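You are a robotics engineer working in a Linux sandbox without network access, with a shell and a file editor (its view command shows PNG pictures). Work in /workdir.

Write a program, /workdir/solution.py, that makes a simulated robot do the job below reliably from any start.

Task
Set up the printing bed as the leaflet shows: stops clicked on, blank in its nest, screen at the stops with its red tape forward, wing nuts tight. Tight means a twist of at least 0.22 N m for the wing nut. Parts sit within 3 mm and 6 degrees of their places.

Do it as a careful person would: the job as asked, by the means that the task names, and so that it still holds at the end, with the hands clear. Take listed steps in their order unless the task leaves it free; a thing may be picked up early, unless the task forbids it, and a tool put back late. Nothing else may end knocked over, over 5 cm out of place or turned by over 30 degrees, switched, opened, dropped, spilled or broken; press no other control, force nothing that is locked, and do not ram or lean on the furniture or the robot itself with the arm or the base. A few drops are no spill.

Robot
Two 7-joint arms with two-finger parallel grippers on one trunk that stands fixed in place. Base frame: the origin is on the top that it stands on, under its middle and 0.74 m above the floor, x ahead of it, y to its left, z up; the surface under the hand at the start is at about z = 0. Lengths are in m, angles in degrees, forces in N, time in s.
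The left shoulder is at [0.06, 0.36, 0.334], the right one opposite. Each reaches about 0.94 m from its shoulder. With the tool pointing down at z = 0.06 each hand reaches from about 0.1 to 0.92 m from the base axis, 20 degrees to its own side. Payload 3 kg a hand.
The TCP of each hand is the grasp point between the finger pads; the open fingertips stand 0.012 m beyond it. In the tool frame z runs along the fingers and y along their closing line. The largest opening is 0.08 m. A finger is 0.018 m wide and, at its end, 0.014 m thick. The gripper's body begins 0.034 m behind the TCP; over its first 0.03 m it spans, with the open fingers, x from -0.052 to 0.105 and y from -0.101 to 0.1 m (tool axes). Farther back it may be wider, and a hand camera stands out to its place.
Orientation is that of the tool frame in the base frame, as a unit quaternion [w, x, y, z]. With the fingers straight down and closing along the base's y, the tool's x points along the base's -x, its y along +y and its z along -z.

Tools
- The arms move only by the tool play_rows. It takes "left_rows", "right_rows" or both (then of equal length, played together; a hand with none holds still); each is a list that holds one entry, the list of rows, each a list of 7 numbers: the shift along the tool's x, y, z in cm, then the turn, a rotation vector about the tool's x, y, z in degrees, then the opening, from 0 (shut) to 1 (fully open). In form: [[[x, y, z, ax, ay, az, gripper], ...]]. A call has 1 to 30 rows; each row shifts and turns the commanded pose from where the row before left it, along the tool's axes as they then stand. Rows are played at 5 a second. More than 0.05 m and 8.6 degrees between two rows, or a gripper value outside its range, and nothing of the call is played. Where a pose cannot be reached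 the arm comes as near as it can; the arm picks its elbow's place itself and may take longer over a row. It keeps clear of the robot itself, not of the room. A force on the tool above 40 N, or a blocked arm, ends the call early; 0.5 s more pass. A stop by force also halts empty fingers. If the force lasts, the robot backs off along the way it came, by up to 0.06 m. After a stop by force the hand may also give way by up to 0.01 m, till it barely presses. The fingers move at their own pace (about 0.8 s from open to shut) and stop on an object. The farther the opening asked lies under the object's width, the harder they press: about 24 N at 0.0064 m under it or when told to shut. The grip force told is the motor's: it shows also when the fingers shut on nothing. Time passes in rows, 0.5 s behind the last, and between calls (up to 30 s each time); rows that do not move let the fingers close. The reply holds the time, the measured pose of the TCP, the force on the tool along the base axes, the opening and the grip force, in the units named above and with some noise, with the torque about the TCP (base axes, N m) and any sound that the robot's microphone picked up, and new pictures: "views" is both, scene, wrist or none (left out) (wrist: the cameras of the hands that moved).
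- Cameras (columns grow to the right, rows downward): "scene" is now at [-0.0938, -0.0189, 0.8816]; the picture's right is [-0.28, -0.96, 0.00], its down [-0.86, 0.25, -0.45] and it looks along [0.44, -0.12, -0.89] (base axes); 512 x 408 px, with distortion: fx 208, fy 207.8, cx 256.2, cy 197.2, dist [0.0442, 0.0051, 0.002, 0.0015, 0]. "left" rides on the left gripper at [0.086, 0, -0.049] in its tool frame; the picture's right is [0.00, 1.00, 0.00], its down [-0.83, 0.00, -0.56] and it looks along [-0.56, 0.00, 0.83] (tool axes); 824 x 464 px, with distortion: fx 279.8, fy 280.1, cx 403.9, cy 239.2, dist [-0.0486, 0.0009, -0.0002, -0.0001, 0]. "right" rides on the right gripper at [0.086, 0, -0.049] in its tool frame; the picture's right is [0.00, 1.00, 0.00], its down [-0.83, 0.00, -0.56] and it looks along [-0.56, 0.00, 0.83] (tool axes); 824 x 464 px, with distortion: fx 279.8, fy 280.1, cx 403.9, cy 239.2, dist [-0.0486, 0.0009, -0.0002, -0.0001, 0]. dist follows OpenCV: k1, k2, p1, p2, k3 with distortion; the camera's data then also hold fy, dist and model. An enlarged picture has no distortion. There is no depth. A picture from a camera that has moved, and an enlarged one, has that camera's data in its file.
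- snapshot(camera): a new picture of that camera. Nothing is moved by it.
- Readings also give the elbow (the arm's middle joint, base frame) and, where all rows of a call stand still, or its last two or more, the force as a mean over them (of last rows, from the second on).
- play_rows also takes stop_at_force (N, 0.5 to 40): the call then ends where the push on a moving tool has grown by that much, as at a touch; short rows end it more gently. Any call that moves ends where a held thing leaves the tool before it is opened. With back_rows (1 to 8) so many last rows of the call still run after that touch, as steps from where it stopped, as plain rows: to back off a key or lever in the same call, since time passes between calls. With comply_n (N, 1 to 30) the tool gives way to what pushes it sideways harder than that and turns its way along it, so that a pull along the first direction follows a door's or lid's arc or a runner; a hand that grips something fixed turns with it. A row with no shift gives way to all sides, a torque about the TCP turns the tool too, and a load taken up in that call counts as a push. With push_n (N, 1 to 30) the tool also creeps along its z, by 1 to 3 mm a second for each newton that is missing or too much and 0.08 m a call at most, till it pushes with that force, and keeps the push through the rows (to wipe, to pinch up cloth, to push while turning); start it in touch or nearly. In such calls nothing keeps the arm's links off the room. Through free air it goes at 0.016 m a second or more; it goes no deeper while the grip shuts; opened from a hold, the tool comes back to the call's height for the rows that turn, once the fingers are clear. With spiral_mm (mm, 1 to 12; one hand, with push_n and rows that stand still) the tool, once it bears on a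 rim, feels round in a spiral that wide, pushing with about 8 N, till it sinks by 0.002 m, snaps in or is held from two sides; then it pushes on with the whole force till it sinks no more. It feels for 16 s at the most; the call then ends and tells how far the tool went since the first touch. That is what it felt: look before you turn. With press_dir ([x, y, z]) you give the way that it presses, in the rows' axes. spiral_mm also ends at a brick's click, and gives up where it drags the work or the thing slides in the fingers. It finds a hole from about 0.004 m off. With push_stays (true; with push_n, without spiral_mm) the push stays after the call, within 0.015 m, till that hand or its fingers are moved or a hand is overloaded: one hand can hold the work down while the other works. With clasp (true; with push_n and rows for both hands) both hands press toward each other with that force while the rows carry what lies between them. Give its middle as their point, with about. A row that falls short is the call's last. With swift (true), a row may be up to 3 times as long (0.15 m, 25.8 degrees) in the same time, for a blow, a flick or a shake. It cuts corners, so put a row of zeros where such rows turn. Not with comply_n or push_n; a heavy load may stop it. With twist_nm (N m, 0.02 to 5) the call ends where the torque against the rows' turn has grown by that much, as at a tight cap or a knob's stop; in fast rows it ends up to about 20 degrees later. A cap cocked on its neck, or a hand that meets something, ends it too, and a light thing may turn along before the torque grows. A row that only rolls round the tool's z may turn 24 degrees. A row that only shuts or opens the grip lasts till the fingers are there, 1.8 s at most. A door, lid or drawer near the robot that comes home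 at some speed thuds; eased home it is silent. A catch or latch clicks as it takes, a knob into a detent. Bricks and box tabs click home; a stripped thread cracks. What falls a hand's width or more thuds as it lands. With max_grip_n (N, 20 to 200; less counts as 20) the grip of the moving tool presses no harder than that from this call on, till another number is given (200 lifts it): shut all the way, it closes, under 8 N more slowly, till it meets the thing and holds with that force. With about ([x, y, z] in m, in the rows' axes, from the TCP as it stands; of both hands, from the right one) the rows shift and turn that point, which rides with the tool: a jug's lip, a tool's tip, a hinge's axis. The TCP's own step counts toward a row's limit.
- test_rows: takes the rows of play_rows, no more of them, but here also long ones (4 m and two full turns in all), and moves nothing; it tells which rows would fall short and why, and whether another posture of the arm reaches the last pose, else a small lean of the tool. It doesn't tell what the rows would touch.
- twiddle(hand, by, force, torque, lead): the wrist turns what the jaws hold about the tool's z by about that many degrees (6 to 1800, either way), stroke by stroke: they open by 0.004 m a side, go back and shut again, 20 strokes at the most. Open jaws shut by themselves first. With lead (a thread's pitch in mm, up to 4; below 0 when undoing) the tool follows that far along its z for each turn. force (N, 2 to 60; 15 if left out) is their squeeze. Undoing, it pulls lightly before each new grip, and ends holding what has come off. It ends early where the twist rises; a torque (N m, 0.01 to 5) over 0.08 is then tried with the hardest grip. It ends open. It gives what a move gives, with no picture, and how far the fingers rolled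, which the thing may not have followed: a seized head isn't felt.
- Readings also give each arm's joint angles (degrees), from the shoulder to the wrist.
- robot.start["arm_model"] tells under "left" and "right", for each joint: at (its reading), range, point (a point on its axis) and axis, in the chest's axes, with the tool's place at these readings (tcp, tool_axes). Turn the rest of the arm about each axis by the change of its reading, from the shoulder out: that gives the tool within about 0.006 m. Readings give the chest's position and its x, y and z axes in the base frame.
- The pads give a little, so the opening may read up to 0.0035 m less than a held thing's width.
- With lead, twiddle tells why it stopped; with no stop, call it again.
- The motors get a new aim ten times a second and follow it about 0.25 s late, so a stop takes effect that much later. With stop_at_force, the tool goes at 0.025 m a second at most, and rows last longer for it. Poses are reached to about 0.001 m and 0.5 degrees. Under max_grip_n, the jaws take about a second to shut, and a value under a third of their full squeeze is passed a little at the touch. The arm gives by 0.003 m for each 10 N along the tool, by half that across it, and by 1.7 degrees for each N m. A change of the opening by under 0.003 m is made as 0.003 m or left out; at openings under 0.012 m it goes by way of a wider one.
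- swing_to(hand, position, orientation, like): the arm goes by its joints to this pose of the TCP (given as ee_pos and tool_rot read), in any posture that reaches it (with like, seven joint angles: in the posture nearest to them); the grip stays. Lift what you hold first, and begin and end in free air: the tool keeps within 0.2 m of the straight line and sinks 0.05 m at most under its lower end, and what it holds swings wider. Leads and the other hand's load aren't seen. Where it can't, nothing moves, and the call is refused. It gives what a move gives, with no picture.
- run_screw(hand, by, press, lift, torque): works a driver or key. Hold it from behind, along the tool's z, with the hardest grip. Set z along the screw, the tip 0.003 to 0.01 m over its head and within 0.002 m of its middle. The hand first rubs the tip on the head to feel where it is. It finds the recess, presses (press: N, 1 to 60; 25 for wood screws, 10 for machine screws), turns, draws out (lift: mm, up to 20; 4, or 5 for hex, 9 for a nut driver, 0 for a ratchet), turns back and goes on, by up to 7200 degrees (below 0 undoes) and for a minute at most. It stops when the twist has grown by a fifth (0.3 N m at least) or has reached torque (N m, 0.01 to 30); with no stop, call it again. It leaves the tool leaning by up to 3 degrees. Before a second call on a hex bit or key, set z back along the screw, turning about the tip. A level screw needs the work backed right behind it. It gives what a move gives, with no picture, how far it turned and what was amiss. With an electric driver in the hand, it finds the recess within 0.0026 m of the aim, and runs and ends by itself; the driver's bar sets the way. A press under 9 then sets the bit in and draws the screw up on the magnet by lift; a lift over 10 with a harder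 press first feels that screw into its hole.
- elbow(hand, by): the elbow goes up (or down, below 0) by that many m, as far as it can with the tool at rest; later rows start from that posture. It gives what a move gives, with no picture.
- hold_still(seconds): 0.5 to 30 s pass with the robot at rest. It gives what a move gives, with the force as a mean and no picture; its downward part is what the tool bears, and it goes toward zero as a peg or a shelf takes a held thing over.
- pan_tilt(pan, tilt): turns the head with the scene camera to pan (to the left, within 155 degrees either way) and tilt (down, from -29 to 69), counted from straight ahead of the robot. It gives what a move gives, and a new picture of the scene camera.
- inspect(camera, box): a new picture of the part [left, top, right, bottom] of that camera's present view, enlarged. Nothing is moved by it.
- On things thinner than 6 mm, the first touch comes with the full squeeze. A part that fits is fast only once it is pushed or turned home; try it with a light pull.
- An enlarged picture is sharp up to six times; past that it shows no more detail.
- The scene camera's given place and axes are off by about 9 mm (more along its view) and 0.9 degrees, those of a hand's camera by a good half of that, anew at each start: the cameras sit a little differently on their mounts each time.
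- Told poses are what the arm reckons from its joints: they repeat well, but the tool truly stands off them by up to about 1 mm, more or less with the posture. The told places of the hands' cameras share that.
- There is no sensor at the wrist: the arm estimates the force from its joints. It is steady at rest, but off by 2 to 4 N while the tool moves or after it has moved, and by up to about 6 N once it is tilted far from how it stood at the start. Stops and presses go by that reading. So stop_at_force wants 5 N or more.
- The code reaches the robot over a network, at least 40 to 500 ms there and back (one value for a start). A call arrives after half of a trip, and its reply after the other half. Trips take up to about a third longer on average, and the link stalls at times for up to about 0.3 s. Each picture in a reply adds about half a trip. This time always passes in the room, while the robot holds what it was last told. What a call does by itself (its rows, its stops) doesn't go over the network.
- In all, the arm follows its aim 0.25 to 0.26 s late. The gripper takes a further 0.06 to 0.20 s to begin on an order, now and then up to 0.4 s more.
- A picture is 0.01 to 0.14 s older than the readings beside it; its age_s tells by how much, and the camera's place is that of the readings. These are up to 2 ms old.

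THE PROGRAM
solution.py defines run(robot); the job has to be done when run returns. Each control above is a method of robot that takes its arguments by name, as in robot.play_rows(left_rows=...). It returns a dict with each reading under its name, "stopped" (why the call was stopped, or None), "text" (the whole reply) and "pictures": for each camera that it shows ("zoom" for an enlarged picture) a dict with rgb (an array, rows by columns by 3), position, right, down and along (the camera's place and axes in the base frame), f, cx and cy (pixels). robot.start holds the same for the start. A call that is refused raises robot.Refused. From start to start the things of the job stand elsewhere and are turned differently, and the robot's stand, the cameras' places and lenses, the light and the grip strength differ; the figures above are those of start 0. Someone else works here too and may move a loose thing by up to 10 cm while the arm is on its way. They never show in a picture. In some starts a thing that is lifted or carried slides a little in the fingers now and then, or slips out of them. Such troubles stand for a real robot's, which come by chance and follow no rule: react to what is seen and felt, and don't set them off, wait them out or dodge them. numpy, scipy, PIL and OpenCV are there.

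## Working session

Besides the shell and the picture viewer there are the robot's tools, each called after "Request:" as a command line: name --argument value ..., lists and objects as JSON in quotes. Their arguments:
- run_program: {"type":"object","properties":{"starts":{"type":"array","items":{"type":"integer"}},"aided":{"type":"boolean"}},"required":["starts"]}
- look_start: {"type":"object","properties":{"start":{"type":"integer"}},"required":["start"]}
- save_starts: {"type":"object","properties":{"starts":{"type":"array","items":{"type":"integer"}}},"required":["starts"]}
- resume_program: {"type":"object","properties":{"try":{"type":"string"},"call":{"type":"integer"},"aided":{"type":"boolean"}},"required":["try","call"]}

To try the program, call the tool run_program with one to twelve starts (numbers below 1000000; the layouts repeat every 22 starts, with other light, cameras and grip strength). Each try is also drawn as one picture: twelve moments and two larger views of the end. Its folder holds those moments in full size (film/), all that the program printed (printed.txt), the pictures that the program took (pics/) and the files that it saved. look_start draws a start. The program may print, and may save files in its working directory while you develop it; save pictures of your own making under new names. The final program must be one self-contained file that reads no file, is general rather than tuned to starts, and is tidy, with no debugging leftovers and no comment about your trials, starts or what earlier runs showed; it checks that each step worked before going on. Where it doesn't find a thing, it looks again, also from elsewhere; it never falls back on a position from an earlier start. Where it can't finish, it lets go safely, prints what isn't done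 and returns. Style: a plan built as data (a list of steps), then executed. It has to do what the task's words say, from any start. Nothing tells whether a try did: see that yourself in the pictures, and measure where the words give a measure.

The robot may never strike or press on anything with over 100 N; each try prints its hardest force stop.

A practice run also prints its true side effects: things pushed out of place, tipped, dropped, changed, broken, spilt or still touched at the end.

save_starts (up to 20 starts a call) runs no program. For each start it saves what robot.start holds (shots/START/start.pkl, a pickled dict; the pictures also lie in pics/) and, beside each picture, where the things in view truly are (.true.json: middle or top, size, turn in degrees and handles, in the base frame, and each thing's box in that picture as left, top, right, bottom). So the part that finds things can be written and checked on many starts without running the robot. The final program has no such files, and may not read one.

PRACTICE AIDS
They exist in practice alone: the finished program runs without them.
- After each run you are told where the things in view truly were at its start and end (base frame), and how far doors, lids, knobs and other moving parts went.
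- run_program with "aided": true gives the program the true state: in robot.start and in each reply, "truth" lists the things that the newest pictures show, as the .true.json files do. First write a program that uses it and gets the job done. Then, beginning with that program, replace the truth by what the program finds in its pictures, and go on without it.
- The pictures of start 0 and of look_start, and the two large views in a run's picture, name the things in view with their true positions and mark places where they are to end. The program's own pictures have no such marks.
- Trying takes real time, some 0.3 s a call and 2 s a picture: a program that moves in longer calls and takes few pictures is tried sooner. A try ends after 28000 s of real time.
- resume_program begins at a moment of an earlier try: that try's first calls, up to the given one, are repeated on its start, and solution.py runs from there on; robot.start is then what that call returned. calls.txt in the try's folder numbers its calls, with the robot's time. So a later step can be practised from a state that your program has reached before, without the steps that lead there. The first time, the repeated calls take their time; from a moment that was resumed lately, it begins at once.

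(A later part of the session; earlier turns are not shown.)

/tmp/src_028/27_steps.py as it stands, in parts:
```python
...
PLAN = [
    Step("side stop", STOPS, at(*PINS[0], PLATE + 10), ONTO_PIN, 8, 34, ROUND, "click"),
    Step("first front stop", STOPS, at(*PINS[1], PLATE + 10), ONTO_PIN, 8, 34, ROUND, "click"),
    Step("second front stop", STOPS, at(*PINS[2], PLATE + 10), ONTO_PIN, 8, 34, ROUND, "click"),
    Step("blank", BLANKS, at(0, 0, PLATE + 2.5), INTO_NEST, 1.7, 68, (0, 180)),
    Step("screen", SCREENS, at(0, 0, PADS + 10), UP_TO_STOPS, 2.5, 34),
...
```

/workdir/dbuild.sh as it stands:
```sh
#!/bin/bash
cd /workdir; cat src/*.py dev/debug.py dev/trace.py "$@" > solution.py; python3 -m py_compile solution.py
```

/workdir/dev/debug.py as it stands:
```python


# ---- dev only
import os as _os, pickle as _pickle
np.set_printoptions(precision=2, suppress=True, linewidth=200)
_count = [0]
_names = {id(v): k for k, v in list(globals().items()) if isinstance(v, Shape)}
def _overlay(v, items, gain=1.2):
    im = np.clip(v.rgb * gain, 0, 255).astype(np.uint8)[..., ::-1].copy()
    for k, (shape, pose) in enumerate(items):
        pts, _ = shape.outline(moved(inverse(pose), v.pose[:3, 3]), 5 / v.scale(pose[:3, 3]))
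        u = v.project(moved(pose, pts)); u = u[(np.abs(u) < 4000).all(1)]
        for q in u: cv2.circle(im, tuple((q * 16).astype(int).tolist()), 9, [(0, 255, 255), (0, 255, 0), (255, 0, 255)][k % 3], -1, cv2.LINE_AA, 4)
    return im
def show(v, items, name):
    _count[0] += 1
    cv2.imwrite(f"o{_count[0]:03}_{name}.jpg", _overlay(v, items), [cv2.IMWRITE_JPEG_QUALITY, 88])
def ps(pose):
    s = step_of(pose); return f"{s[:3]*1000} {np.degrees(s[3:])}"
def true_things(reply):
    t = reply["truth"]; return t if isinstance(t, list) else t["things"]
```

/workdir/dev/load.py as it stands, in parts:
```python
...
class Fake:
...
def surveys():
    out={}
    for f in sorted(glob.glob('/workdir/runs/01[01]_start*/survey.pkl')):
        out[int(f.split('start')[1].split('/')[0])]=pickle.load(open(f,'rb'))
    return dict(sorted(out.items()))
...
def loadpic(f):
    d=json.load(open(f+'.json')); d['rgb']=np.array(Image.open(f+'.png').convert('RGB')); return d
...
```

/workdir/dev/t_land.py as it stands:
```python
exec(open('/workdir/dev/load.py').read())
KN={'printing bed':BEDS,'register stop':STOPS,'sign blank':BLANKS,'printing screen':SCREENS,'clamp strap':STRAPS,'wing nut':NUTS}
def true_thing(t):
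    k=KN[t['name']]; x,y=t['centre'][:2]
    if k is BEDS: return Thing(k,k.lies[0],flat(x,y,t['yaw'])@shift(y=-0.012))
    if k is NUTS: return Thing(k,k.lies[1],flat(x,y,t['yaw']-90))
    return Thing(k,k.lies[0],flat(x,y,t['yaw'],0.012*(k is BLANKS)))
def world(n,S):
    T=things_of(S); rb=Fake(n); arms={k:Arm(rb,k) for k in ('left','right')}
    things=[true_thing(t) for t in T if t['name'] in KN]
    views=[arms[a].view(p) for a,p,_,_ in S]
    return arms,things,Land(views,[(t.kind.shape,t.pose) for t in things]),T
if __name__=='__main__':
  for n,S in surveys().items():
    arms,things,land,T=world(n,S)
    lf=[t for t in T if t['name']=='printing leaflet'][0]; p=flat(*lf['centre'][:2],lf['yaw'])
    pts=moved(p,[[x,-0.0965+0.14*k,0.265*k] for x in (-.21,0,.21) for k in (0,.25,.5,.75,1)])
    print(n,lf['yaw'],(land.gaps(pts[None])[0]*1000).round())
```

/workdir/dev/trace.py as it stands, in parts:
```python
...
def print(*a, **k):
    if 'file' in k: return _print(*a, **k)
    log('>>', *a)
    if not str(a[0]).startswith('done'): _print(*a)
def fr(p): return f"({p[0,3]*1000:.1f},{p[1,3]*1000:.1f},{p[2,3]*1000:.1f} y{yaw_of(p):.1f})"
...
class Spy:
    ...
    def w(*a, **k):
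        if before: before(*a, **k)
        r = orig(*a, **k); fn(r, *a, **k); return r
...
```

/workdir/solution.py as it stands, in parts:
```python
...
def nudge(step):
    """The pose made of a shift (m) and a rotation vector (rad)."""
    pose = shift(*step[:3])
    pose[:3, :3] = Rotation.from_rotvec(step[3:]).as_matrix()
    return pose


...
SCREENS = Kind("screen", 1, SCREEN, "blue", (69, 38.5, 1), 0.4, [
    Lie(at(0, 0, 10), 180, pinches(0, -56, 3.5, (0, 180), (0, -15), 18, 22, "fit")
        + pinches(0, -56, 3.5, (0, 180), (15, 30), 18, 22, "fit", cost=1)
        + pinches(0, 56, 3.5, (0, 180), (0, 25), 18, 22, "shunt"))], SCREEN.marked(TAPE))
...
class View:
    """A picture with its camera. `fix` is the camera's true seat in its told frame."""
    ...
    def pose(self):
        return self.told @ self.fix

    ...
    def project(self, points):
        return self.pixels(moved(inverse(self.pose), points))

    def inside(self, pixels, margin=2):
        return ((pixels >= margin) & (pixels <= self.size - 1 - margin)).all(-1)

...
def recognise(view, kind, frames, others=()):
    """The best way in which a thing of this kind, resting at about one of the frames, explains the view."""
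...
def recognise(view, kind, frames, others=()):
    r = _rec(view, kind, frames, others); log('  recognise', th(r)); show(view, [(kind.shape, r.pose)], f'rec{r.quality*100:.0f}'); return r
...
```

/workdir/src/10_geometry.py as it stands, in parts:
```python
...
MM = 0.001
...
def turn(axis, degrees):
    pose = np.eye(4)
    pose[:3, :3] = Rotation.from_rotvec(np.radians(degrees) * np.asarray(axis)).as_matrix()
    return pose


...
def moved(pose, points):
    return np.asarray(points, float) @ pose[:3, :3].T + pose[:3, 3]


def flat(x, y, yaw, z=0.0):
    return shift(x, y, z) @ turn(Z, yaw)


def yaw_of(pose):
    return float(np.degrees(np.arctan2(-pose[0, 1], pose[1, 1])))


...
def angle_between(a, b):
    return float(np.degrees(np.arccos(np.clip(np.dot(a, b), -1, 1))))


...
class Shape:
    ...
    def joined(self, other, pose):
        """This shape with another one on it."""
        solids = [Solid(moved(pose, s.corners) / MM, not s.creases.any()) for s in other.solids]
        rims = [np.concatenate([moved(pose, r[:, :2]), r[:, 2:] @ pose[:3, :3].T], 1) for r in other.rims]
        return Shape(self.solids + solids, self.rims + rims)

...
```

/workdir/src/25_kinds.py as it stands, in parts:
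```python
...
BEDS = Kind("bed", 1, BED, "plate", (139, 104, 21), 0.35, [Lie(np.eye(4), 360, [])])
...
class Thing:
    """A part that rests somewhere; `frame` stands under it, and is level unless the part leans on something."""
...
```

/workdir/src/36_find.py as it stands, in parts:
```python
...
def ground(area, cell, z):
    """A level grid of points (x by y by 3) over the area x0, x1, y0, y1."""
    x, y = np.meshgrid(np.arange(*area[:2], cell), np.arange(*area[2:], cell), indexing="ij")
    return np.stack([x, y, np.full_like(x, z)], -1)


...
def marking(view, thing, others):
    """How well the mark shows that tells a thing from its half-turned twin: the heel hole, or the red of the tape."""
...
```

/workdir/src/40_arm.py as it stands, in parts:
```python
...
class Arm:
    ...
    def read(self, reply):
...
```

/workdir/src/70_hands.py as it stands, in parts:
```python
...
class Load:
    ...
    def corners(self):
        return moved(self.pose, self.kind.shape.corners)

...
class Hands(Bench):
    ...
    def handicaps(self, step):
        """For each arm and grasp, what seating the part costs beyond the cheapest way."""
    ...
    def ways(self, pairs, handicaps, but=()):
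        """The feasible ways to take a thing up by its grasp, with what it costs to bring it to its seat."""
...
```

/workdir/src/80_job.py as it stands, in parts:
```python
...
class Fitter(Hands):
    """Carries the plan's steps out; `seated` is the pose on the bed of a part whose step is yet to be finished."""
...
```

```bash
cd /workdir; cat > dev/t_drop.py <<'EOF'
__name__='x'
exec(open('/workdir/dev/t_land.py').read())
from scipy.optimize import linprog
Ss=surveys(); rng=np.random.default_rng(int(sys.argv[3]) if len(sys.argv)>3 else 0)
k=int(sys.argv[1]); step=PLAN[k]; kind=step.kind
def height(built,pts):
    h=np.zeros(len(pts))
    for s in built.solids:
        lo,hi=s.corners.min(0),s.corners.max(0)
        m=((pts[:,:2]>=lo[:2]-5e-4)&(pts[:,:2]<=hi[:2]+5e-4)).all(1); h[m]=np.maximum(h[m],hi[2])
    return h
def rest(built,x,y,yaw):
    c=kind.shape.corners; lo,hi=c.min(0),c.max(0)
    g=ground((lo[0],hi[0]+1e-4,lo[1],hi[1]+1e-4),2*MM,0).reshape(-1,3); F=flat(x,y,yaw)
    h=height(built,moved(F,g))
    r=linprog([1,0,0],A_ub=-np.c_[np.ones(len(g)),g[:,:2]],b_ub=-h,bounds=[(None,None)]*3); a,bx,by=r.x
    n=np.array([-bx,-by,1]); n/=np.linalg.norm(n); ax=np.cross(Z,n); s=np.linalg.norm(ax)
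    return flat(x,y,yaw,a)@(turn(ax/s,np.degrees(np.arcsin(s))) if s>1e-6 else np.eye(4))
bad=0;N=0
for n in rng.permutation(list(Ss))[:int(sys.argv[2])]:
    b=Fitter(Fake(n)); b.skilled=b.arms
    arms,things,land,T=world(n,Ss[n]); b.land=land; b.bed=[t for t in things if t.kind is BEDS][0].frame
    for s in PLAN[:k]: b.built=b.built.joined(s.kind.shape,s.seat)
    H=b.handicaps(step)
    for _ in range(6):
        while True:
            x,y=step.seat[:2,3]+rng.normal(0,[0.07,0.05]); fr=rest(b.built,x,y,rng.choice([0,180])+rng.normal(0,30))
            if angle_between(fr[:3,2],Z)<27 and fr[2,3]>0.005: break
        t=Thing(kind,kind.lies[0],b.bed@fr); b.loose=[t]; N+=1
        for gs in (Thing.grasps,Thing.snatches):
            t0=time.time(); ways=sorted(b.ways([(t,g) for g in gs(t)],H,but=[t]),key=lambda w:w.cost)
            if ways: break
        bad+=not ways
        print(n,(fr[:3,3]*1000).round(),round(yaw_of(fr)),'lean',round(angle_between(fr[:3,2],Z)),gs.__name__,len(ways),round(time.time()-t0,1),[(w.arm.name[0],w.grasp.use,round(w.cost,1),(w.grasp.tool[:2,3]*1000).round().tolist(),w.grasp.pitch,round(w.grasp.gape*1000)) for w in ways[:1]])
print('bad',bad,'of',N)
EOF
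python3 dev/t_drop.py 3 6
```

```text
3 [-163.  -11.   23.] 160 lean 24 grasps 216 2.6 [('r', 'fit', np.float64(3.3), [0.0, 0.0], 0, 77)]
3 [-38. -16.  33.] -168 lean 9 grasps 228 2.8 [('l', 'fit', np.float64(1.9), [0.0, 0.0], 0, 77)]
3 [73. -6. 23.] -20 lean 2 grasps 73 1.1 [('l', 'fit', np.float64(1.4), [0.0, 0.0], 0, 77)]
3 [25. 45. 36.] 3 lean 27 snatches 0 0.4 []
3 [-52. -46.  34.] 7 lean 21 grasps 66 1.7 [('l', 'shunt', np.float64(10.5), [24.0, -2.0], 0, 77)]
3 [-71. -10.  35.] 175 lean 13 grasps 295 3.3 [('l', 'fit', np.float64(2.6), [0.0, 0.0], 0, 77)]
2 [38. 11. 23.] -20 lean 0 grasps 42 0.9 [('l', 'shunt', np.float64(13.1), [1.0, 0.0], 40, 64)]
2 [-9. 39. 39.] 46 lean 16 grasps 208 2.6 [('l', 'fit', np.float64(1.9), [0.0, 0.0], 0, 77)]
2 [ 19. -16.  23.] -136 lean 0 grasps 125 1.5 [('l', 'fit', np.float64(1.2), [0.0, 0.0], 0, 77)]
2 [-85.  -0.  38.] -161 lean 15 grasps 248 3.1 [('l', 'fit', np.float64(0.6), [0.0, 0.0], 0, 77)]
2 [-90.  20.  43.] -159 lean 5 grasps 104 2.1 [('l', 'shunt', np.float64(9.3), [24.0, 0.0], 0, 77)]
2 [-83. -33.  41.] -13 lean 0 grasps 138 1.6 [('l', 'fit', np.float64(0.6), [0.0, 0.0], 0, 77)]
0 [ 70. -31.  34.] -125 lean 11 grasps 289 3.1 [('l', 'fit', np.float64(0.4), [0.0, 0.0], 0, 77)]
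0 [-92. -33.  35.] 1 lean 14 grasps 156 2.3 [('l', 'fit', np.float64(1.5), [0.0, 0.0], 0, 77)]
0 [140.   9.  21.] -18 lean 18 grasps 168 2.6 [('l', 'fit', np.float64(1.2), [0.0, 0.0], 0, 77)]
0 [-26. -55.  35.] -161 lean 11 grasps 340 3.5 [('l', 'fit', np.float64(0.2), [0.0, 0.0], 0, 77)]
0 [118. -14.  22.] -13 lean 2 grasps 100 1.3 [('l', 'fit', np.float64(1.6), [0.0, 0.0], 0, 77)]
0 [-51.  12.  36.] -150 lean 25 grasps 92 2.0 [('l', 'shunt', np.float64(8.7), [0.0, -3.0], 0, 77)]
5 [ 11. -29.  32.] -42 lean 10 grasps 150 2.8 [('l', 'fit', np.float64(8.0), [2.0, -0.0], 20, 77)]
5 [35. 49. 39.] -5 lean 27 snatches 0 0.4 []
5 [-75.  44.  38.] -23 lean 20 grasps 17 1.5 [('l', 'shunt', np.float64(13.1), [-46.0, -0.0], 20, 77)]
5 [-41.   5.  31.] 6 lean 10 grasps 107 2.4 [('l', 'fit', np.float64(8.0), [2.0, -0.0], 20, 77)]
5 [ 49. -38.  33.] -138 lean 20 grasps 36 1.8 [('l', 'shunt', np.float64(10.9), [1.0, 2.0], 40, 77)]
5 [59.  4. 25.] -43 lean 3 grasps 5 0.9 [('l', 'shunt', np.float64(18.2), [1.0, 0.0], 40, 77)]
4 [ -9. -38.  32.] 4 lean 16 grasps 124 2.1 [('l', 'shunt', np.float64(7.3), [-0.0, -2.0], 0, 77)]
4 [ 18. -28.  32.] -31 lean 10 grasps 309 3.3 [('l', 'fit', np.float64(1.4), [0.0, 0.0], 0, 77)]
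4 [-1. 52. 42.] 44 lean 19 grasps 219 2.7 [('l', 'fit', np.float64(0.8), [0.0, 0.0], 0, 77)]
4 [  81. -118.   13.] 11 lean 19 snatches 0 0.4 []
4 [30. 19. 25.] -168 lean 4 grasps 12 0.8 [('l', 'shunt', np.float64(11.5), [2.0, 0.0], -20, 64)]
4 [ 22. -18.  23.] 177 lean 0 grasps 75 1.1 [('l', 'fit', np.float64(2.7), [0.0, 0.0], 0, 77)]
7 [  6. -42.  33.] 180 lean 19 grasps 120 2.0 [('l', 'shunt', np.float64(7.2), [-0.0, 2.0], 0, 77)]
7 [ -83. -120.   12.] -9 lean 18 grasps 13 1.3 [('l', 'shunt', np.float64(16.1), [-48.0, 0.0], 0, 64)]
7 [-37. -12.  32.] -126 lean 10 grasps 236 2.5 [('l', 'fit', np.float64(0.3), [0.0, 0.0], 0, 77)]
7 [-3.  4. 34.] -130 lean 12 grasps 252 2.7 [('l', 'fit', np.float64(1.1), [0.0, 0.0], 0, 77)]
7 [64. 19. 23.] 175 lean 0 grasps 3 0.7 [('r', 'shunt', np.float64(16.2), [-46.0, -0.0], 20, 64)]
7 [-103.   51.   46.] 122 lean 5 grasps 244 2.6 [('l', 'shunt', np.float64(10.3), [24.0, 0.0], 0, 77)]
bad 3 of 36
```

```bash
cd /workdir; (python3 dev/t_drop.py 4 6 > /tmp/d4.txt &) ; python3 dev/t_drop.py 6 8 > /tmp/d6.txt; sleep 5; cut -c1-120 /tmp/d4.txt | grep -v "'fit'"; cut -c1-120 /tmp/d6.txt | grep -v "'fit'"
```

```text
3 [-38. -16.  43.] -168 lean 2 grasps 39 0.6 [('l', 'shunt', np.float64(6.1), [0.0, 56.0], 0, 40)]
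3 [-71. -10.  39.] 175 lean 7 grasps 46 0.9 [('l', 'shunt', np.float64(6.3), [0.0, 56.0], 0, 40)]
5 [-26. -55.  39.] -161 lean 9 grasps 48 1.1 [('l', 'shunt', np.float64(7.2), [-2.0, 56.0], 25, 40)]
5 [41. 65. 68.] 155 lean 26 grasps 26 1.0 [('l', 'shunt', np.float64(9.3), [0.0, 56.0], 0, 40)]
5 [-51.  12.  58.] -150 lean 19 grasps 63 1.2 [('l', 'shunt', np.float64(7.4), [-2.0, 56.0], 25, 40)]
7 [  81. -118.   26.] 10 lean 22 grasps 58 1.1 [('l', 'shunt', np.float64(6.7), [0.0, 56.0], 0, 40)]
bad 0 of 36
3 [-103.   67.   47.] 158 lean 5 grasps 23 0.6 [('r', 'shunt', np.float64(6.9), [0.0, 0.0], 0, 78)]
3 [22. 62. 48.] -168 lean 0 grasps 8 0.3 [('l', 'shunt', np.float64(6.8), [0.0, 0.0], 0, 78)]
3 [133.  72.  21.] -20 lean 0 grasps 5 0.3 [('l', 'shunt', np.float64(7.9), [0.0, 0.0], 0, 78)]
3 [-11.  68.  48.] 175 lean 2 grasps 9 0.3 [('l', 'shunt', np.float64(7.3), [0.0, 0.0], 0, 78)]
3 [98. 89. 47.] -20 lean 1 grasps 10 0.3 [('l', 'shunt', np.float64(7.2), [0.0, 0.0], 0, 78)]
2 [-25.  78.  47.] -160 lean 2 grasps 11 0.3 [('l', 'shunt', np.float64(7.5), [0.0, 0.0], 0, 78)]
2 [-30.  98.  47.] -159 lean 0 grasps 9 0.3 [('l', 'shunt', np.float64(8.1), [0.0, 0.0], 0, 78)]
2 [19. 84. 47.] 6 lean 2 grasps 7 0.3 [('l', 'shunt', np.float64(7.1), [0.0, 0.0], 0, 78)]
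0 [51. 40. 44.] 3 lean 27 snatches 0 6.3 []
0 [90. 97. 47.] -169 lean 1 grasps 9 0.3 [('l', 'shunt', np.float64(7.2), [0.0, 0.0], 0, 78)]
5 [23. 66. 48.] -125 lean 2 grasps 5 0.4 [('r', 'shunt', np.float64(10.3), [0.0, 1.0], -29, 46)]
5 [124. 131.  14.] 1 lean 25 snatches 0 5.8 []
5 [43. 68. 48.] 18 lean 2 grasps 1 0.4 [('l', 'shunt', np.float64(11.2), [-2.0, 0.0], 45, 78)]
5 [46. 56. 48.] -164 lean 0 grasps 6 0.4 [('r', 'shunt', np.float64(10.0), [0.0, 1.0], -29, 46)]
5 [ 27. 148.  10.] 166 lean 19 grasps 5 0.5 [('r', 'shunt', np.float64(10.3), [-0.0, -1.0], -29, 46)]
5 [19. 54. 48.] -162 lean 0 grasps 3 0.3 [('l', 'shunt', np.float64(11.5), [-1.0, 0.0], -29, 78)]
4 [-30.  55.  48.] 4 lean 0 grasps 10 0.3 [('l', 'shunt', np.float64(6.9), [0.0, 0.0], 0, 78)]
4 [-23. -10.  29.] -93 lean 0 grasps 6 0.3 [('l', 'shunt', np.float64(7.8), [0.0, 0.0], 0, 78)]
7 [13. 86. 47.] -110 lean 3 snatches 328 9.1 [('l', 'shunt', np.float64(7.8), [0.0, -0.0], 0, 65)]
7 [36. 78. 53.] -18 lean 22 grasps 9 0.5 [('r', 'shunt', np.float64(9.2), [-1.0, 0.0], -29, 78)]
7 [47.  7. 29.] 155 lean 0 snatches 46 7.0 [('l', 'shunt', np.float64(13.3), [3.0, 5.0], 0, 57)]
20 [89. 65. 48.] 166 lean 0 grasps 11 0.3 [('l', 'shunt', np.float64(7.2), [0.0, 0.0], 0, 78)]
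12 [-13.  90.  47.] -172 lean 2 grasps 10 0.3 [('l', 'shunt', np.float64(7.1), [0.0, 0.0], 0, 78)]
12 [43.  7. 29.] 174 lean 0 snatches 73 7.0 [('l', 'shunt', np.float64(7.5), [0.0, -0.0], 0, 32)]
bad 2 of 48
```

```bash
cd /workdir; cat > /tmp/ts.py <<'EOF'
exec(open('/workdir/dev/load.py').read())
d='/workdir/runs/035_start60/pics/'
fix=nudge(np.r_[np.array([-4.39,3.55,-2.61])*MM,np.radians([.15,.1,-.04])])
import os
for f in sorted(glob.glob(d+'*.png')):
    n=int(os.path.basename(f).split('_')[0])
    if n==50 or 240<n<290:
        v=View(loadpic(f[:-4]),fix)
        if v.inside(v.project(np.array([[.389,-.316,0.01]]))).all() and abs(v.pose[0,3]-.35)<.2:
            t0=time.time(); t=recognise(v,SCREENS,[flat(.3894,-.3345,94.6)])
            print(os.path.basename(f),(v.pose[:3,3]*1000).round(),(t.frame[:3,3]*1000).round(1),round(yaw_of(t.frame),1),round(t.quality,2),[round(marking(v,Thing(SCREENS,t.lie,t.frame@turn(Z,a)),[]),2) for a in (0,180)],round(time.time()-t0,2))
EOF
python3 /tmp/ts.py; ./dbuild.sh; awk 'length>120' src/*.py; python3 -m pyflakes solution.py 2>&1 | head -5
```

```text
050_zoom.png [293. 286. 461.] [ 388.  -316.9    0. ] -85.5 0.77 [0.26, -0.22] 0.22
250_zoom.png [ 433. -246.  208.] [ 388.  -316.2    0. ] -85.4 0.76 [0.26, -0.22] 0.24
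254_zoom.png [ 320. -237.  187.] [ 387.7 -315.9    0. ] -85.5 0.71 [0.3, -0.22] 0.27
258_zoom.png [ 433. -247.  209.] [ 387.9 -316.2    0. ] -85.5 0.78 [0.26, -0.22] 0.25
260_left.png [ 433. -246.  109.] [ 388.  -316.1    0. ] -85.5 0.6 [0.19, -0.21] 0.32
266_left.png [ 434. -245.  222.] [ 360.  -340.6    0. ] -85.6 0.25 [-0.28, -0.38] 0.15
270_left.png [237. -54. 221.] [ 389. -307.    0.] 95.6 0.09 [-0.3, -0.36] 0.14
271_left.png [237. -54. 221.] [ 389.6 -307.1    0. ] 96.0 0.09 [-0.31, -0.36] 0.14
python3.13: No module named pyflakes
```

Request:
run_program --starts '[60,44,45,50,51,52,57,58,59,61,62,63]' --aided true

```text
start 60: the program ran to its end; ended at 1050 s after 887 calls; force stops 0; side effects: none; picture: runs/036_start60/film.png
truly, at the start (base frame, m): printing bed middle [0.325, -0.021, 0.037], turned -172.0 degrees; sign blank middle [0.206, 0.221, 0.015], turned -78.0 degrees; printing screen middle [0.389, -0.316, 0.01], turned -85.0 degrees; clamp strap middle [0.339, 0.25, 0.005], turned -1.0 degrees; clamp strap middle [0.422, 0.28, 0.005], turned -77.0 degrees; register stop middle [0.42, 0.142, 0.01], turned 90.0 degrees; register stop middle [0.427, 0.215, 0.01], turned 62.0 degrees; register stop middle [0.53, 0.311, 0.01], turned 144.0 degrees; wing nut middle [0.126, -0.126, 0.008], turned -30.0 degrees; wing nut middle [0.289, -0.263, 0.008], turned -84.0 degrees; reflective tape roll middle [0.7, -0.38, 0.013], turned 180.0 degrees; reflective tape roll middle [0.62, -0.45, 0.013], turned 180.0 degrees; reflective tape roll middle [0.72, -0.5, 0.013], turned 180.0 degrees; reflective tape roll middle [0.61, -0.57, 0.013], turned 180.0 degrees; printing leaflet middle [0.613, 0.004, 0.133], turned -85.0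 degrees; reflective tape roll middle [0.71, -0.62, 0.013], turned 180.0 degrees
truly, at the end (base frame, m): printing bed middle [0.323, -0.021, 0.037], turned -173.0 degrees; printing screen middle [0.321, -0.01, 0.038], turned -173.0 degrees; clamp strap middle [0.272, -0.095, 0.053], turned -173.0 degrees; clamp strap middle [0.39, -0.079, 0.053], turned -173.0 degrees; register stop middle [0.425, 0.003, 0.031], turned 105.0 degrees; register stop middle [0.372, 0.072, 0.031], turned 76.0 degrees; register stop middle [0.253, 0.057, 0.031], turned 1.0 degrees; wing nut middle [0.272, -0.094, 0.068], turned 2.0 degrees; wing nut middle [0.391, -0.079, 0.068], turned -79.0 degrees
second wing nut: the left hand has lost its hold
second wing nut: the wing nut lies otherwise than it seemed
END real 1924

start 44: the program ran to its end; ended at 1458 s after 955 calls; force stops 0; side effects: none; picture: runs/036_start44/film.png
truly, at the start (base frame, m): printing bed middle [0.355, -0.13, 0.037], turned -90.0 degrees; sign blank middle [0.248, 0.138, 0.015], turned -63.0 degrees; printing screen middle [0.423, -0.454, 0.01], turned -95.0 degrees; clamp strap middle [0.163, -0.073, 0.005], turned -144.0 degrees; clamp strap middle [0.477, 0.141, 0.005], turned -77.0 degrees; register stop middle [0.221, 0.015, 0.01], turned -12.0 degrees; register stop middle [0.355, 0.099, 0.01], turned 99.0 degrees; register stop middle [0.482, 0.203, 0.01], turned -82.0 degrees; wing nut middle [0.202, -0.206, 0.008], turned -52.0 degrees; wing nut middle [0.298, -0.373, 0.008], turned 17.0 degrees; reflective tape roll middle [0.62, -0.55, 0.013], turned -180.0 degrees; reflective tape roll middle [0.7, -0.48, 0.013], turned -180.0 degrees; printing leaflet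 middle [0.655, -0.19, 0.133], turned -88.0 degrees; reflective tape roll middle [0.61, -0.67, 0.013], turned -180.0 degrees; reflective tape roll middle [0.72, -0.6, 0.013], turned -180.0 degrees; reflective tape roll middle [0.71, -0.72, 0.013], turned 180.0 degrees
truly, at the end (base frame, m): printing bed middle [0.354, -0.125, 0.037], turned -89.0 degrees; printing screen middle [0.342, -0.125, 0.038], turned -89.0 degrees; clamp strap middle [0.421, -0.184, 0.053], turned -89.0 degrees; clamp strap middle [0.419, -0.064, 0.053], turned -89.0 degrees; register stop middle [0.269, -0.187, 0.031], turned -7.0 degrees; register stop middle [0.266, -0.067, 0.031], turned 69.0 degrees; register stop middle [0.34, -0.021, 0.031], turned -25.0 degrees; wing nut middle [0.421, -0.184, 0.068], turned 114.0 degrees; wing nut middle [0.419, -0.064, 0.068], turned 30.0 degrees
screen: the screen is not where it was
first wing nut: the left hand has lost its hold
second wing nut: the left hand has lost its hold
second wing nut: the right hand has lost its hold
second wing nut: the left hand has lost its hold
END real 2188

start 45: the program ran to its end; ended at 1198 s after 973 calls; force stops 0; side effects: none; picture: runs/036_start45/film.png
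truly, at the start (base frame, m): printing bed middle [0.355, -0.13, 0.037], turned -90.0 degrees; sign blank middle [0.251, 0.137, 0.015], turned -76.0 degrees; printing screen middle [0.438, -0.439, 0.01], turned -121.0 degrees; clamp strap middle [0.376, 0.178, 0.005], turned 131.0 degrees; clamp strap middle [0.281, 0.255, 0.005], turned -22.0 degrees; register stop middle [0.436, 0.087, 0.01], turned 101.0 degrees; register stop middle [0.381, 0.1, 0.01], turned -50.0 degrees; register stop middle [0.464, 0.184, 0.01], turned -105.0 degrees; wing nut middle [0.263, -0.373, 0.008], turned 89.0 degrees; printing leaflet middle [0.642, -0.016, 0.133], turned -80.0 degrees; reflective tape roll middle [0.62, -0.55, 0.013], turned -180.0 degrees; reflective tape roll middle [0.7, -0.48, 0.013], turned -180.0 degrees; reflective tape roll middle [0.61, -0.67, 0.013], turned -180.0 degrees; reflective tape roll middle [0.72, -0.6, 0.013], turned -180.0 degrees; reflective tape roll middle [0.71, -0.72, 0.013], turned 180.0 degrees
truly, at the end (base frame, m): printing bed middle [0.354, -0.132, 0.037], turned -90.0 degrees; printing screen middle [0.343, -0.131, 0.038], turned -90.0 degrees; clamp strap middle [0.42, -0.071, 0.053], turned -90.0 degrees; clamp strap middle [0.42, -0.191, 0.053], turned 89.0 degrees; register stop middle [0.268, -0.072, 0.031], turned -22.0 degrees; register stop middle [0.342, -0.027, 0.031], turned -112.0 degrees; register stop middle [0.268, -0.192, 0.031], turned 173.0 degrees; wing nut middle [0.42, -0.071, 0.068], turned 108.0 degrees; wing nut middle [0.42, -0.191, 0.068], turned -37.0 degrees
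first strap: the right hand has lost its hold
second strap: the right hand has lost its hold
second wing nut: the right hand has lost its hold
second wing nut: the right hand has lost its hold
END real 2010

start 50: the program ran to its end; ended at 265 s after 219 calls; force stops 0; side effects: none; picture: runs/036_start50/film.png
truly, at the start (base frame, m): printing bed middle [0.414, -0.137, 0.037], turned -1.0 degrees; sign blank middle [0.264, 0.113, 0.015], turned -88.0 degrees; printing screen middle [0.404, -0.405, 0.01], turned 45.0 degrees; clamp strap middle [0.17, 0.093, 0.005], turned 149.0 degrees; clamp strap middle [0.519, 0.189, 0.005], turned -74.0 degrees; register stop middle [0.261, 0.005, 0.01], turned 31.0 degrees; register stop middle [0.368, 0.049, 0.01], turned -116.0 degrees; register stop middle [0.424, 0.263, 0.01], turned -55.0 degrees; wing nut middle [0.153, -0.231, 0.008], turned 146.0 degrees; printing leaflet middle [0.679, -0.13, 0.133], turned -90.0 degrees; reflective tape roll middle [0.62, -0.55, 0.013], turned -180.0 degrees; reflective tape roll middle [0.7, -0.48, 0.013], turned -180.0 degrees; reflective tape roll middle [0.61, -0.67, 0.013], turned -180.0 degrees; reflective tape roll middle [0.72, -0.6, 0.013], turned -180.0 degrees
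truly, at the end (base frame, m): printing bed middle [0.414, -0.137, 0.037], turned -1.0 degrees; sign blank middle [0.31, 0.106, 0.003], turned -89.0 degrees; printing screen middle [0.404, -0.405, 0.01], turned 45.0 degrees; clamp strap middle [0.17, 0.093, 0.005], turned 149.0 degrees; clamp strap middle [0.519, 0.189, 0.005], turned -74.0 degrees; register stop middle [0.352, -0.222, 0.031], turned 59.0 degrees; register stop middle [0.309, -0.147, 0.031], turned -106.0 degrees; register stop middle [0.472, -0.225, 0.031], turned -145.0 degrees; wing nut middle [0.153, -0.231, 0.008], turned 146.0 degrees; wing nut middle [0.18, -0.406, 0.008], turned -65.0 degrees
blank: the right hand has lost its hold
blank: no hand can take the blank where it lies
blank: no hand can take the blank where it lies
blank: no hand can take the blank where it lies
blank: no hand can take the blank where it lies
blank: no hand can take the blank where it lies
stopping: no hand can take the blank where it lies
not done: blank, screen, first strap, second strap, first wing nut, second wing nut
END real 453

start 51: the program ran to its end; ended at 981 s after 828 calls; force stops 0; side effects: none; picture: runs/036_start51/film.png
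truly, at the start (base frame, m): printing bed middle [0.428, -0.174, 0.037], turned -75.0 degrees; sign blank middle [0.238, 0.145, 0.015], turned -87.0 degrees; printing screen middle [0.392, -0.522, 0.01], turned -56.0 degrees; clamp strap middle [0.391, 0.312, 0.005], turned 157.0 degrees; clamp strap middle [0.48, 0.075, 0.005], turned -144.0 degrees; register stop middle [0.308, 0.026, 0.01], turned -159.0 degrees; register stop middle [0.232, 0.05, 0.01], turned -164.0 degrees; register stop middle [0.458, 0.158, 0.01], turned -117.0 degrees; wing nut middle [0.222, -0.263, 0.008], turned -50.0 degrees; printing leaflet middle [0.679, -0.13, 0.133], turned -90.0 degrees; reflective tape roll middle [0.62, -0.55, 0.013], turned -180.0 degrees; reflective tape roll middle [0.61, -0.67, 0.013], turned -180.0 degrees; reflective tape roll middle [0.7, -0.48, 0.013], turned -180.0 degrees; reflective tape roll middle [0.72, -0.6, 0.013], turned -180.0 degrees; reflective tape roll middle [0.71, -0.72, 0.013], turned 180.0 degrees
truly, at the end (base frame, m): printing bed middle [0.427, -0.175, 0.037], turned -75.0 degrees; printing screen middle [0.416, -0.178, 0.038], turned -75.0 degrees; clamp strap middle [0.506, -0.216, 0.053], turned -75.0 degrees; clamp strap middle [0.475, -0.1, 0.053], turned -75.0 degrees; register stop middle [0.328, -0.139, 0.031], turned 132.0 degrees; register stop middle [0.359, -0.255, 0.031], turned -126.0 degrees; register stop middle [0.388, -0.077, 0.031], turned -73.0 degrees; wing nut middle [0.475, -0.1, 0.068], turned -138.0 degrees; wing nut middle [0.506, -0.216, 0.068], turned -55.0 degrees
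second wing nut: the wing nut is not where it was
second wing nut: the right hand has lost its hold
END real 1604

start 52: the program ran to its end; ended at 1208 s after 839 calls; force stops 0; side effects: none; picture: runs/036_start52/film.png
truly, at the start (base frame, m): printing bed middle [0.308, -0.117, 0.037], turned -169.0 degrees; sign blank middle [0.268, 0.155, 0.015], turned -113.0 degrees; printing screen middle [0.457, -0.446, 0.01], turned -63.0 degrees; clamp strap middle [0.492, 0.072, 0.005], turned 107.0 degrees; clamp strap middle [0.152, 0.061, 0.005], turned -85.0 degrees; register stop middle [0.497, -0.064, 0.01], turned -177.0 degrees; register stop middle [0.347, 0.068, 0.01], turned 115.0 degrees; register stop middle [0.478, 0.123, 0.01], turned 31.0 degrees; wing nut middle [0.285, -0.307, 0.008], turned -163.0 degrees; wing nut middle [0.411, -0.297, 0.008], turned -88.0 degrees; printing leaflet middle [0.679, -0.13, 0.133], turned -90.0 degrees; reflective tape roll middle [0.62, -0.55, 0.013], turned -180.0 degrees; reflective tape roll middle [0.7, -0.48, 0.013], turned -180.0 degrees; reflective tape roll middle [0.61, -0.67, 0.013], turned -180.0 degrees; reflective tape roll middle [0.72, -0.6, 0.013], turned -180.0 degrees; reflective tape roll middle [0.71, -0.72, 0.013], turned 180.0 degrees
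truly, at the end (base frame, m): printing bed middle [0.308, -0.119, 0.037], turned -169.0 degrees; printing screen middle [0.307, -0.108, 0.038], turned -169.0 degrees; clamp strap middle [0.38, -0.172, 0.053], turned -169.0 degrees; clamp strap middle [0.262, -0.195, 0.053], turned -169.0 degrees; register stop middle [0.409, -0.087, 0.031], turned 105.0 degrees; register stop middle [0.233, -0.045, 0.031], turned 66.0 degrees; register stop middle [0.351, -0.022, 0.031], turned 43.0 degrees; wing nut middle [0.38, -0.172, 0.068], turned -141.0 degrees; wing nut middle [0.262, -0.195, 0.068], turned 122.0 degrees
screen: the screen is not where it was
END real 1894

start 57: the program ran to its end; ended at 1564 s after 1048 calls; force stops 0; side effects: none; picture: runs/036_start57/film.png
truly, at the start (base frame, m): printing bed middle [0.332, -0.007, 0.037], turned -170.0 degrees; sign blank middle [0.193, 0.215, 0.015], turned -69.0 degrees; printing screen middle [0.481, -0.33, 0.01], turned 95.0 degrees; clamp strap middle [0.401, 0.302, 0.005], turned 26.0 degrees; clamp strap middle [0.346, 0.209, 0.005], turned -174.0 degrees; register stop middle [0.435, 0.171, 0.01], turned -62.0 degrees; register stop middle [0.481, 0.251, 0.01], turned 167.0 degrees; register stop middle [0.255, 0.369, 0.01], turned 149.0 degrees; wing nut middle [0.21, -0.219, 0.008], turned 30.0 degrees; wing nut middle [0.221, -0.292, 0.008], turned 95.0 degrees; printing leaflet middle [0.644, 0.046, 0.133], turned -82.0 degrees; reflective tape roll middle [0.62, -0.45, 0.013], turned -180.0 degrees; reflective tape roll middle [0.7, -0.38, 0.013], turned -180.0 degrees; reflective tape roll middle [0.72, -0.5, 0.013], turned -180.0 degrees; reflective tape roll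 middle [0.61, -0.57, 0.013], turned -180.0 degrees
truly, at the end (base frame, m): printing bed middle [0.332, -0.008, 0.037], turned -170.0 degrees; printing screen middle [0.33, 0.005, 0.038], turned -170.0 degrees; clamp strap middle [0.286, -0.083, 0.053], turned -170.0 degrees; clamp strap middle [0.403, -0.062, 0.053], turned -169.0 degrees; register stop middle [0.433, 0.023, 0.031], turned -52.0 degrees; register stop middle [0.258, 0.067, 0.031], turned -154.0 degrees; register stop middle [0.376, 0.088, 0.031], turned 99.0 degrees; wing nut middle [0.285, -0.083, 0.068], turned -158.0 degrees; wing nut middle [0.403, -0.062, 0.068], turned -141.0 degrees
first wing nut: the wing nut lies otherwise than it seemed
second wing nut: the wing nut is not where it was
second wing nut: the wing nut lies otherwise than it seemed
second wing nut: the wing nut lies otherwise than it seemed
second wing nut: the wing nut is not where it was
second wing nut: the wing nut lies otherwise than it seemed
second wing nut: the wing nut is not where it was
second wing nut: the wing nut lies otherwise than it seemed
second wing nut: the wing nut is not where it was
second wing nut: the wing nut is not where it was
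second wing nut: the wing nut lies otherwise than it seemed
second wing nut: the wing nut lies otherwise than it seemed
END real 2620

start 58: the program ran to its end; ended at 981 s after 846 calls; force stops 0; side effects: none; picture: runs/036_start58/film.png
truly, at the start (base frame, m): printing bed middle [0.305, -0.08, 0.037], turned -90.0 degrees; sign blank middle [0.21, 0.147, 0.015], turned -118.0 degrees; printing screen middle [0.406, -0.383, 0.01], turned 90.0 degrees; clamp strap middle [0.245, 0.302, 0.005], turned 100.0 degrees; clamp strap middle [0.485, -0.005, 0.005], turned 163.0 degrees; register stop middle [0.327, 0.158, 0.01], turned -162.0 degrees; register stop middle [0.391, 0.116, 0.01], turned -178.0 degrees; register stop middle [0.462, 0.267, 0.01], turned 71.0 degrees; wing nut middle [0.289, -0.372, 0.008], turned -166.0 degrees; wing nut middle [0.269, -0.294, 0.008], turned -42.0 degrees; reflective tape roll middle [0.57, -0.5, 0.013], turned -180.0 degrees; printing leaflet middle [0.627, -0.122, 0.133], turned -89.0 degrees; reflective tape roll middle [0.65, -0.43, 0.013], turned -180.0 degrees; reflective tape roll middle [0.56, -0.62, 0.013], turned -180.0 degrees; reflective tape roll middle [0.67, -0.55, 0.013], turned -180.0 degrees; reflective tape roll middle [0.66, -0.67, 0.013], turned 180.0 degrees
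truly, at the end (base frame, m): printing bed middle [0.305, -0.08, 0.037], turned -90.0 degrees; printing screen middle [0.293, -0.08, 0.038], turned -90.0 degrees; clamp strap middle [0.371, -0.02, 0.053], turned -91.0 degrees; clamp strap middle [0.371, -0.14, 0.053], turned -90.0 degrees; register stop middle [0.218, -0.14, 0.031], turned -132.0 degrees; register stop middle [0.219, -0.02, 0.031], turned 153.0 degrees; register stop middle [0.293, 0.024, 0.031], turned 132.0 degrees; wing nut middle [0.371, -0.02, 0.068], turned -70.0 degrees; wing nut middle [0.371, -0.14, 0.068], turned 135.0 degrees
END real 1589

start 59: the program ran to its end; ended at 1494 s after 1295 calls; force stops 0; side effects: none; picture: runs/036_start59/film.png
truly, at the start (base frame, m): printing bed middle [0.293, -0.158, 0.037], turned -174.0 degrees; sign blank middle [0.239, 0.046, 0.015], turned -56.0 degrees; printing screen middle [0.447, -0.428, 0.01], turned 67.0 degrees; clamp strap middle [0.496, -0.093, 0.005], turned -56.0 degrees; clamp strap middle [0.542, 0.18, 0.005], turned 92.0 degrees; register stop middle [0.357, 0.018, 0.01], turned 161.0 degrees; register stop middle [0.411, 0.106, 0.01], turned 129.0 degrees; register stop middle [0.434, 0.223, 0.01], turned -165.0 degrees; wing nut middle [0.309, -0.317, 0.008], turned -66.0 degrees; wing nut middle [0.235, -0.393, 0.008], turned -15.0 degrees; printing leaflet middle [0.678, -0.186, 0.133], turned -91.0 degrees; reflective tape roll middle [0.62, -0.55, 0.013], turned 180.0 degrees; reflective tape roll middle [0.7, -0.48, 0.013], turned 180.0 degrees; reflective tape roll middle [0.61, -0.67, 0.013], turned 180.0 degrees
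truly, at the end (base frame, m): printing bed middle [0.291, -0.158, 0.037], turned -175.0 degrees; printing screen middle [0.289, -0.145, 0.038], turned -175.0 degrees; clamp strap middle [0.237, -0.228, 0.053], turned -174.0 degrees; clamp strap middle [0.356, -0.218, 0.053], turned -174.0 degrees; register stop middle [0.394, -0.136, 0.031], turned 134.0 degrees; register stop middle [0.343, -0.066, 0.031], turned 74.0 degrees; register stop middle [0.223, -0.077, 0.031], turned -164.0 degrees; wing nut middle [0.237, -0.229, 0.068], turned -64.0 degrees; wing nut middle [0.356, -0.218, 0.068], turned -145.0 degrees
first strap: the strap does not sit right
first strap: the strap does not sit right
first strap: the strap does not sit right
first strap: the strap does not sit right
first strap: the strap does not sit right
first strap: the strap does not sit right
first strap: the strap does not sit right
first strap: the strap does not sit right
first strap: the strap does not sit right
first wing nut: the left hand was held up
first wing nut: the wing nut is not where it was
first wing nut: the left hand was held up
second wing nut: the wing nut is not where it was
END real 2491

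start 61: the program ran to its end; ended at 1266 s after 968 calls; force stops 0; side effects: none; picture: runs/036_start61/film.png
truly, at the start (base frame, m): printing bed middle [0.343, -0.088, 0.037], turned 17.0 degrees; sign blank middle [0.245, 0.184, 0.015], turned -98.0 degrees; printing screen middle [0.417, -0.354, 0.01], turned 14.0 degrees; clamp strap middle [0.127, 0.146, 0.005], turned -34.0 degrees; clamp strap middle [0.47, 0.219, 0.005], turned -54.0 degrees; register stop middle [0.252, 0.081, 0.01], turned 53.0 degrees; register stop middle [0.486, 0.155, 0.01], turned 67.0 degrees; register stop middle [0.407, 0.17, 0.01], turned 152.0 degrees; wing nut middle [0.127, -0.175, 0.008], turned -89.0 degrees; wing nut middle [0.254, -0.325, 0.008], turned 142.0 degrees; printing leaflet middle [0.676, -0.066, 0.133], turned -89.0 degrees; reflective tape roll middle [0.62, -0.5, 0.013], turned 180.0 degrees; reflective tape roll middle [0.7, -0.43, 0.013], turned 180.0 degrees; reflective tape roll middle [0.72, -0.55, 0.013], turned 180.0 degrees; reflective tape roll middle [0.61, -0.62, 0.013], turned 180.0 degrees
truly, at the end (base frame, m): printing bed middle [0.34, -0.088, 0.037], turned 17.0 degrees; printing screen middle [0.345, -0.099, 0.038], turned 17.0 degrees; clamp strap middle [0.379, -0.008, 0.053], turned 17.0 degrees; clamp strap middle [0.263, -0.043, 0.053], turned 17.0 degrees; register stop middle [0.423, -0.154, 0.031], turned -20.0 degrees; register stop middle [0.244, -0.131, 0.031], turned 52.0 degrees; register stop middle [0.309, -0.189, 0.031], turned 138.0 degrees; wing nut middle [0.378, -0.008, 0.068], turned -149.0 degrees; wing nut middle [0.264, -0.043, 0.068], turned -139.0 degrees
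screen: the screen does not sit right
screen: the screen lies otherwise than it seemed
second wing nut: the wing nut is not where it was
second wing nut: the fingers met something on the way to the wing nut
second wing nut: the wing nut is not where it was
second wing nut: the fingers did not close on the wing nut as they should
END real 2244

start 62: the program ran to its end; ended at 983 s after 811 calls; force stops 0; side effects: none; picture: runs/036_start62/film.png
truly, at the start (base frame, m): printing bed middle [0.397, -0.093, 0.037], turned -93.0 degrees; sign blank middle [0.268, 0.182, 0.015], turned -95.0 degrees; printing screen middle [0.389, -0.431, 0.01], turned -107.0 degrees; clamp strap middle [0.479, 0.246, 0.005], turned 136.0 degrees; clamp strap middle [0.156, 0.165, 0.005], turned -122.0 degrees; register stop middle [0.447, 0.112, 0.01], turned 68.0 degrees; register stop middle [0.362, 0.184, 0.01], turned 170.0 degrees; register stop middle [0.524, 0.314, 0.01], turned 92.0 degrees; wing nut middle [0.353, -0.284, 0.008], turned 60.0 degrees; wing nut middle [0.241, -0.38, 0.008], turned -49.0 degrees; printing leaflet middle [0.671, -0.16, 0.133], turned -92.0 degrees; reflective tape roll middle [0.62, -0.5, 0.013], turned -180.0 degrees
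truly, at the end (base frame, m): printing bed middle [0.397, -0.094, 0.037], turned -93.0 degrees; printing screen middle [0.386, -0.093, 0.038], turned -93.0 degrees; clamp strap middle [0.466, -0.038, 0.053], turned -93.0 degrees; clamp strap middle [0.459, -0.157, 0.053], turned -94.0 degrees; register stop middle [0.307, -0.149, 0.031], turned 63.0 degrees; register stop middle [0.391, 0.011, 0.031], turned 166.0 degrees; register stop middle [0.314, -0.029, 0.031], turned 33.0 degrees; wing nut middle [0.466, -0.038, 0.068], turned 128.0 degrees; wing nut middle [0.459, -0.157, 0.068], turned -151.0 degrees
second wing nut: the wing nut lies otherwise than it seemed
END real 1601

start 63: the program ran to its end; ended at 1296 s after 1077 calls; force stops 0; side effects: none; picture: runs/036_start63/film.png
truly, at the start (base frame, m): printing bed middle [0.341, -0.179, 0.037], turned -1.0 degrees; sign blank middle [0.241, 0.158, 0.015], turned -122.0 degrees; printing screen middle [0.419, -0.456, 0.01], turned -175.0 degrees; clamp strap middle [0.535, 0.126, 0.005], turned 77.0 degrees; clamp strap middle [0.453, 0.024, 0.005], turned -100.0 degrees; register stop middle [0.307, -0.036, 0.01], turned -51.0 degrees; register stop middle [0.303, 0.057, 0.01], turned -47.0 degrees; register stop middle [0.427, 0.191, 0.01], turned -51.0 degrees; wing nut middle [0.356, -0.34, 0.008], turned 141.0 degrees; wing nut middle [0.268, -0.53, 0.008], turned 154.0 degrees; printing leaflet middle [0.663, -0.131, 0.133], turned -90.0 degrees; reflective tape roll middle [0.62, -0.55, 0.013], turned -180.0 degrees; reflective tape roll middle [0.7, -0.48, 0.013], turned -180.0 degrees; reflective tape roll middle [0.61, -0.67, 0.013], turned -180.0 degrees
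truly, at the end (base frame, m): printing bed middle [0.338, -0.177, 0.037], turned 0.0 degrees; printing screen middle [0.337, -0.189, 0.038], turned 0.0 degrees; clamp strap middle [0.397, -0.111, 0.053], turned -1.0 degrees; clamp strap middle [0.278, -0.111, 0.053], turned 0.0 degrees; register stop middle [0.398, -0.263, 0.031], turned -105.0 degrees; register stop middle [0.278, -0.263, 0.031], turned 14.0 degrees; register stop middle [0.233, -0.189, 0.031], turned -113.0 degrees; wing nut middle [0.278, -0.111, 0.068], turned 52.0 degrees; wing nut middle [0.398, -0.111, 0.068], turned 138.0 degrees
first strap: the strap is not where it was
first strap: the strap does not sit right
first strap: the left hand has lost its hold
second strap: the left hand has lost its hold
first wing nut: the right hand has lost its hold
first wing nut: the wing nut sits badly in the fingers
first wing nut: the wing nut lies otherwise than it seemed
second wing nut: the wing nut is not where it was
second wing nut: the wing nut is not where it was
second wing nut: the right hand has lost its hold
second wing nut: the right hand has lost its hold
END real 2177
```

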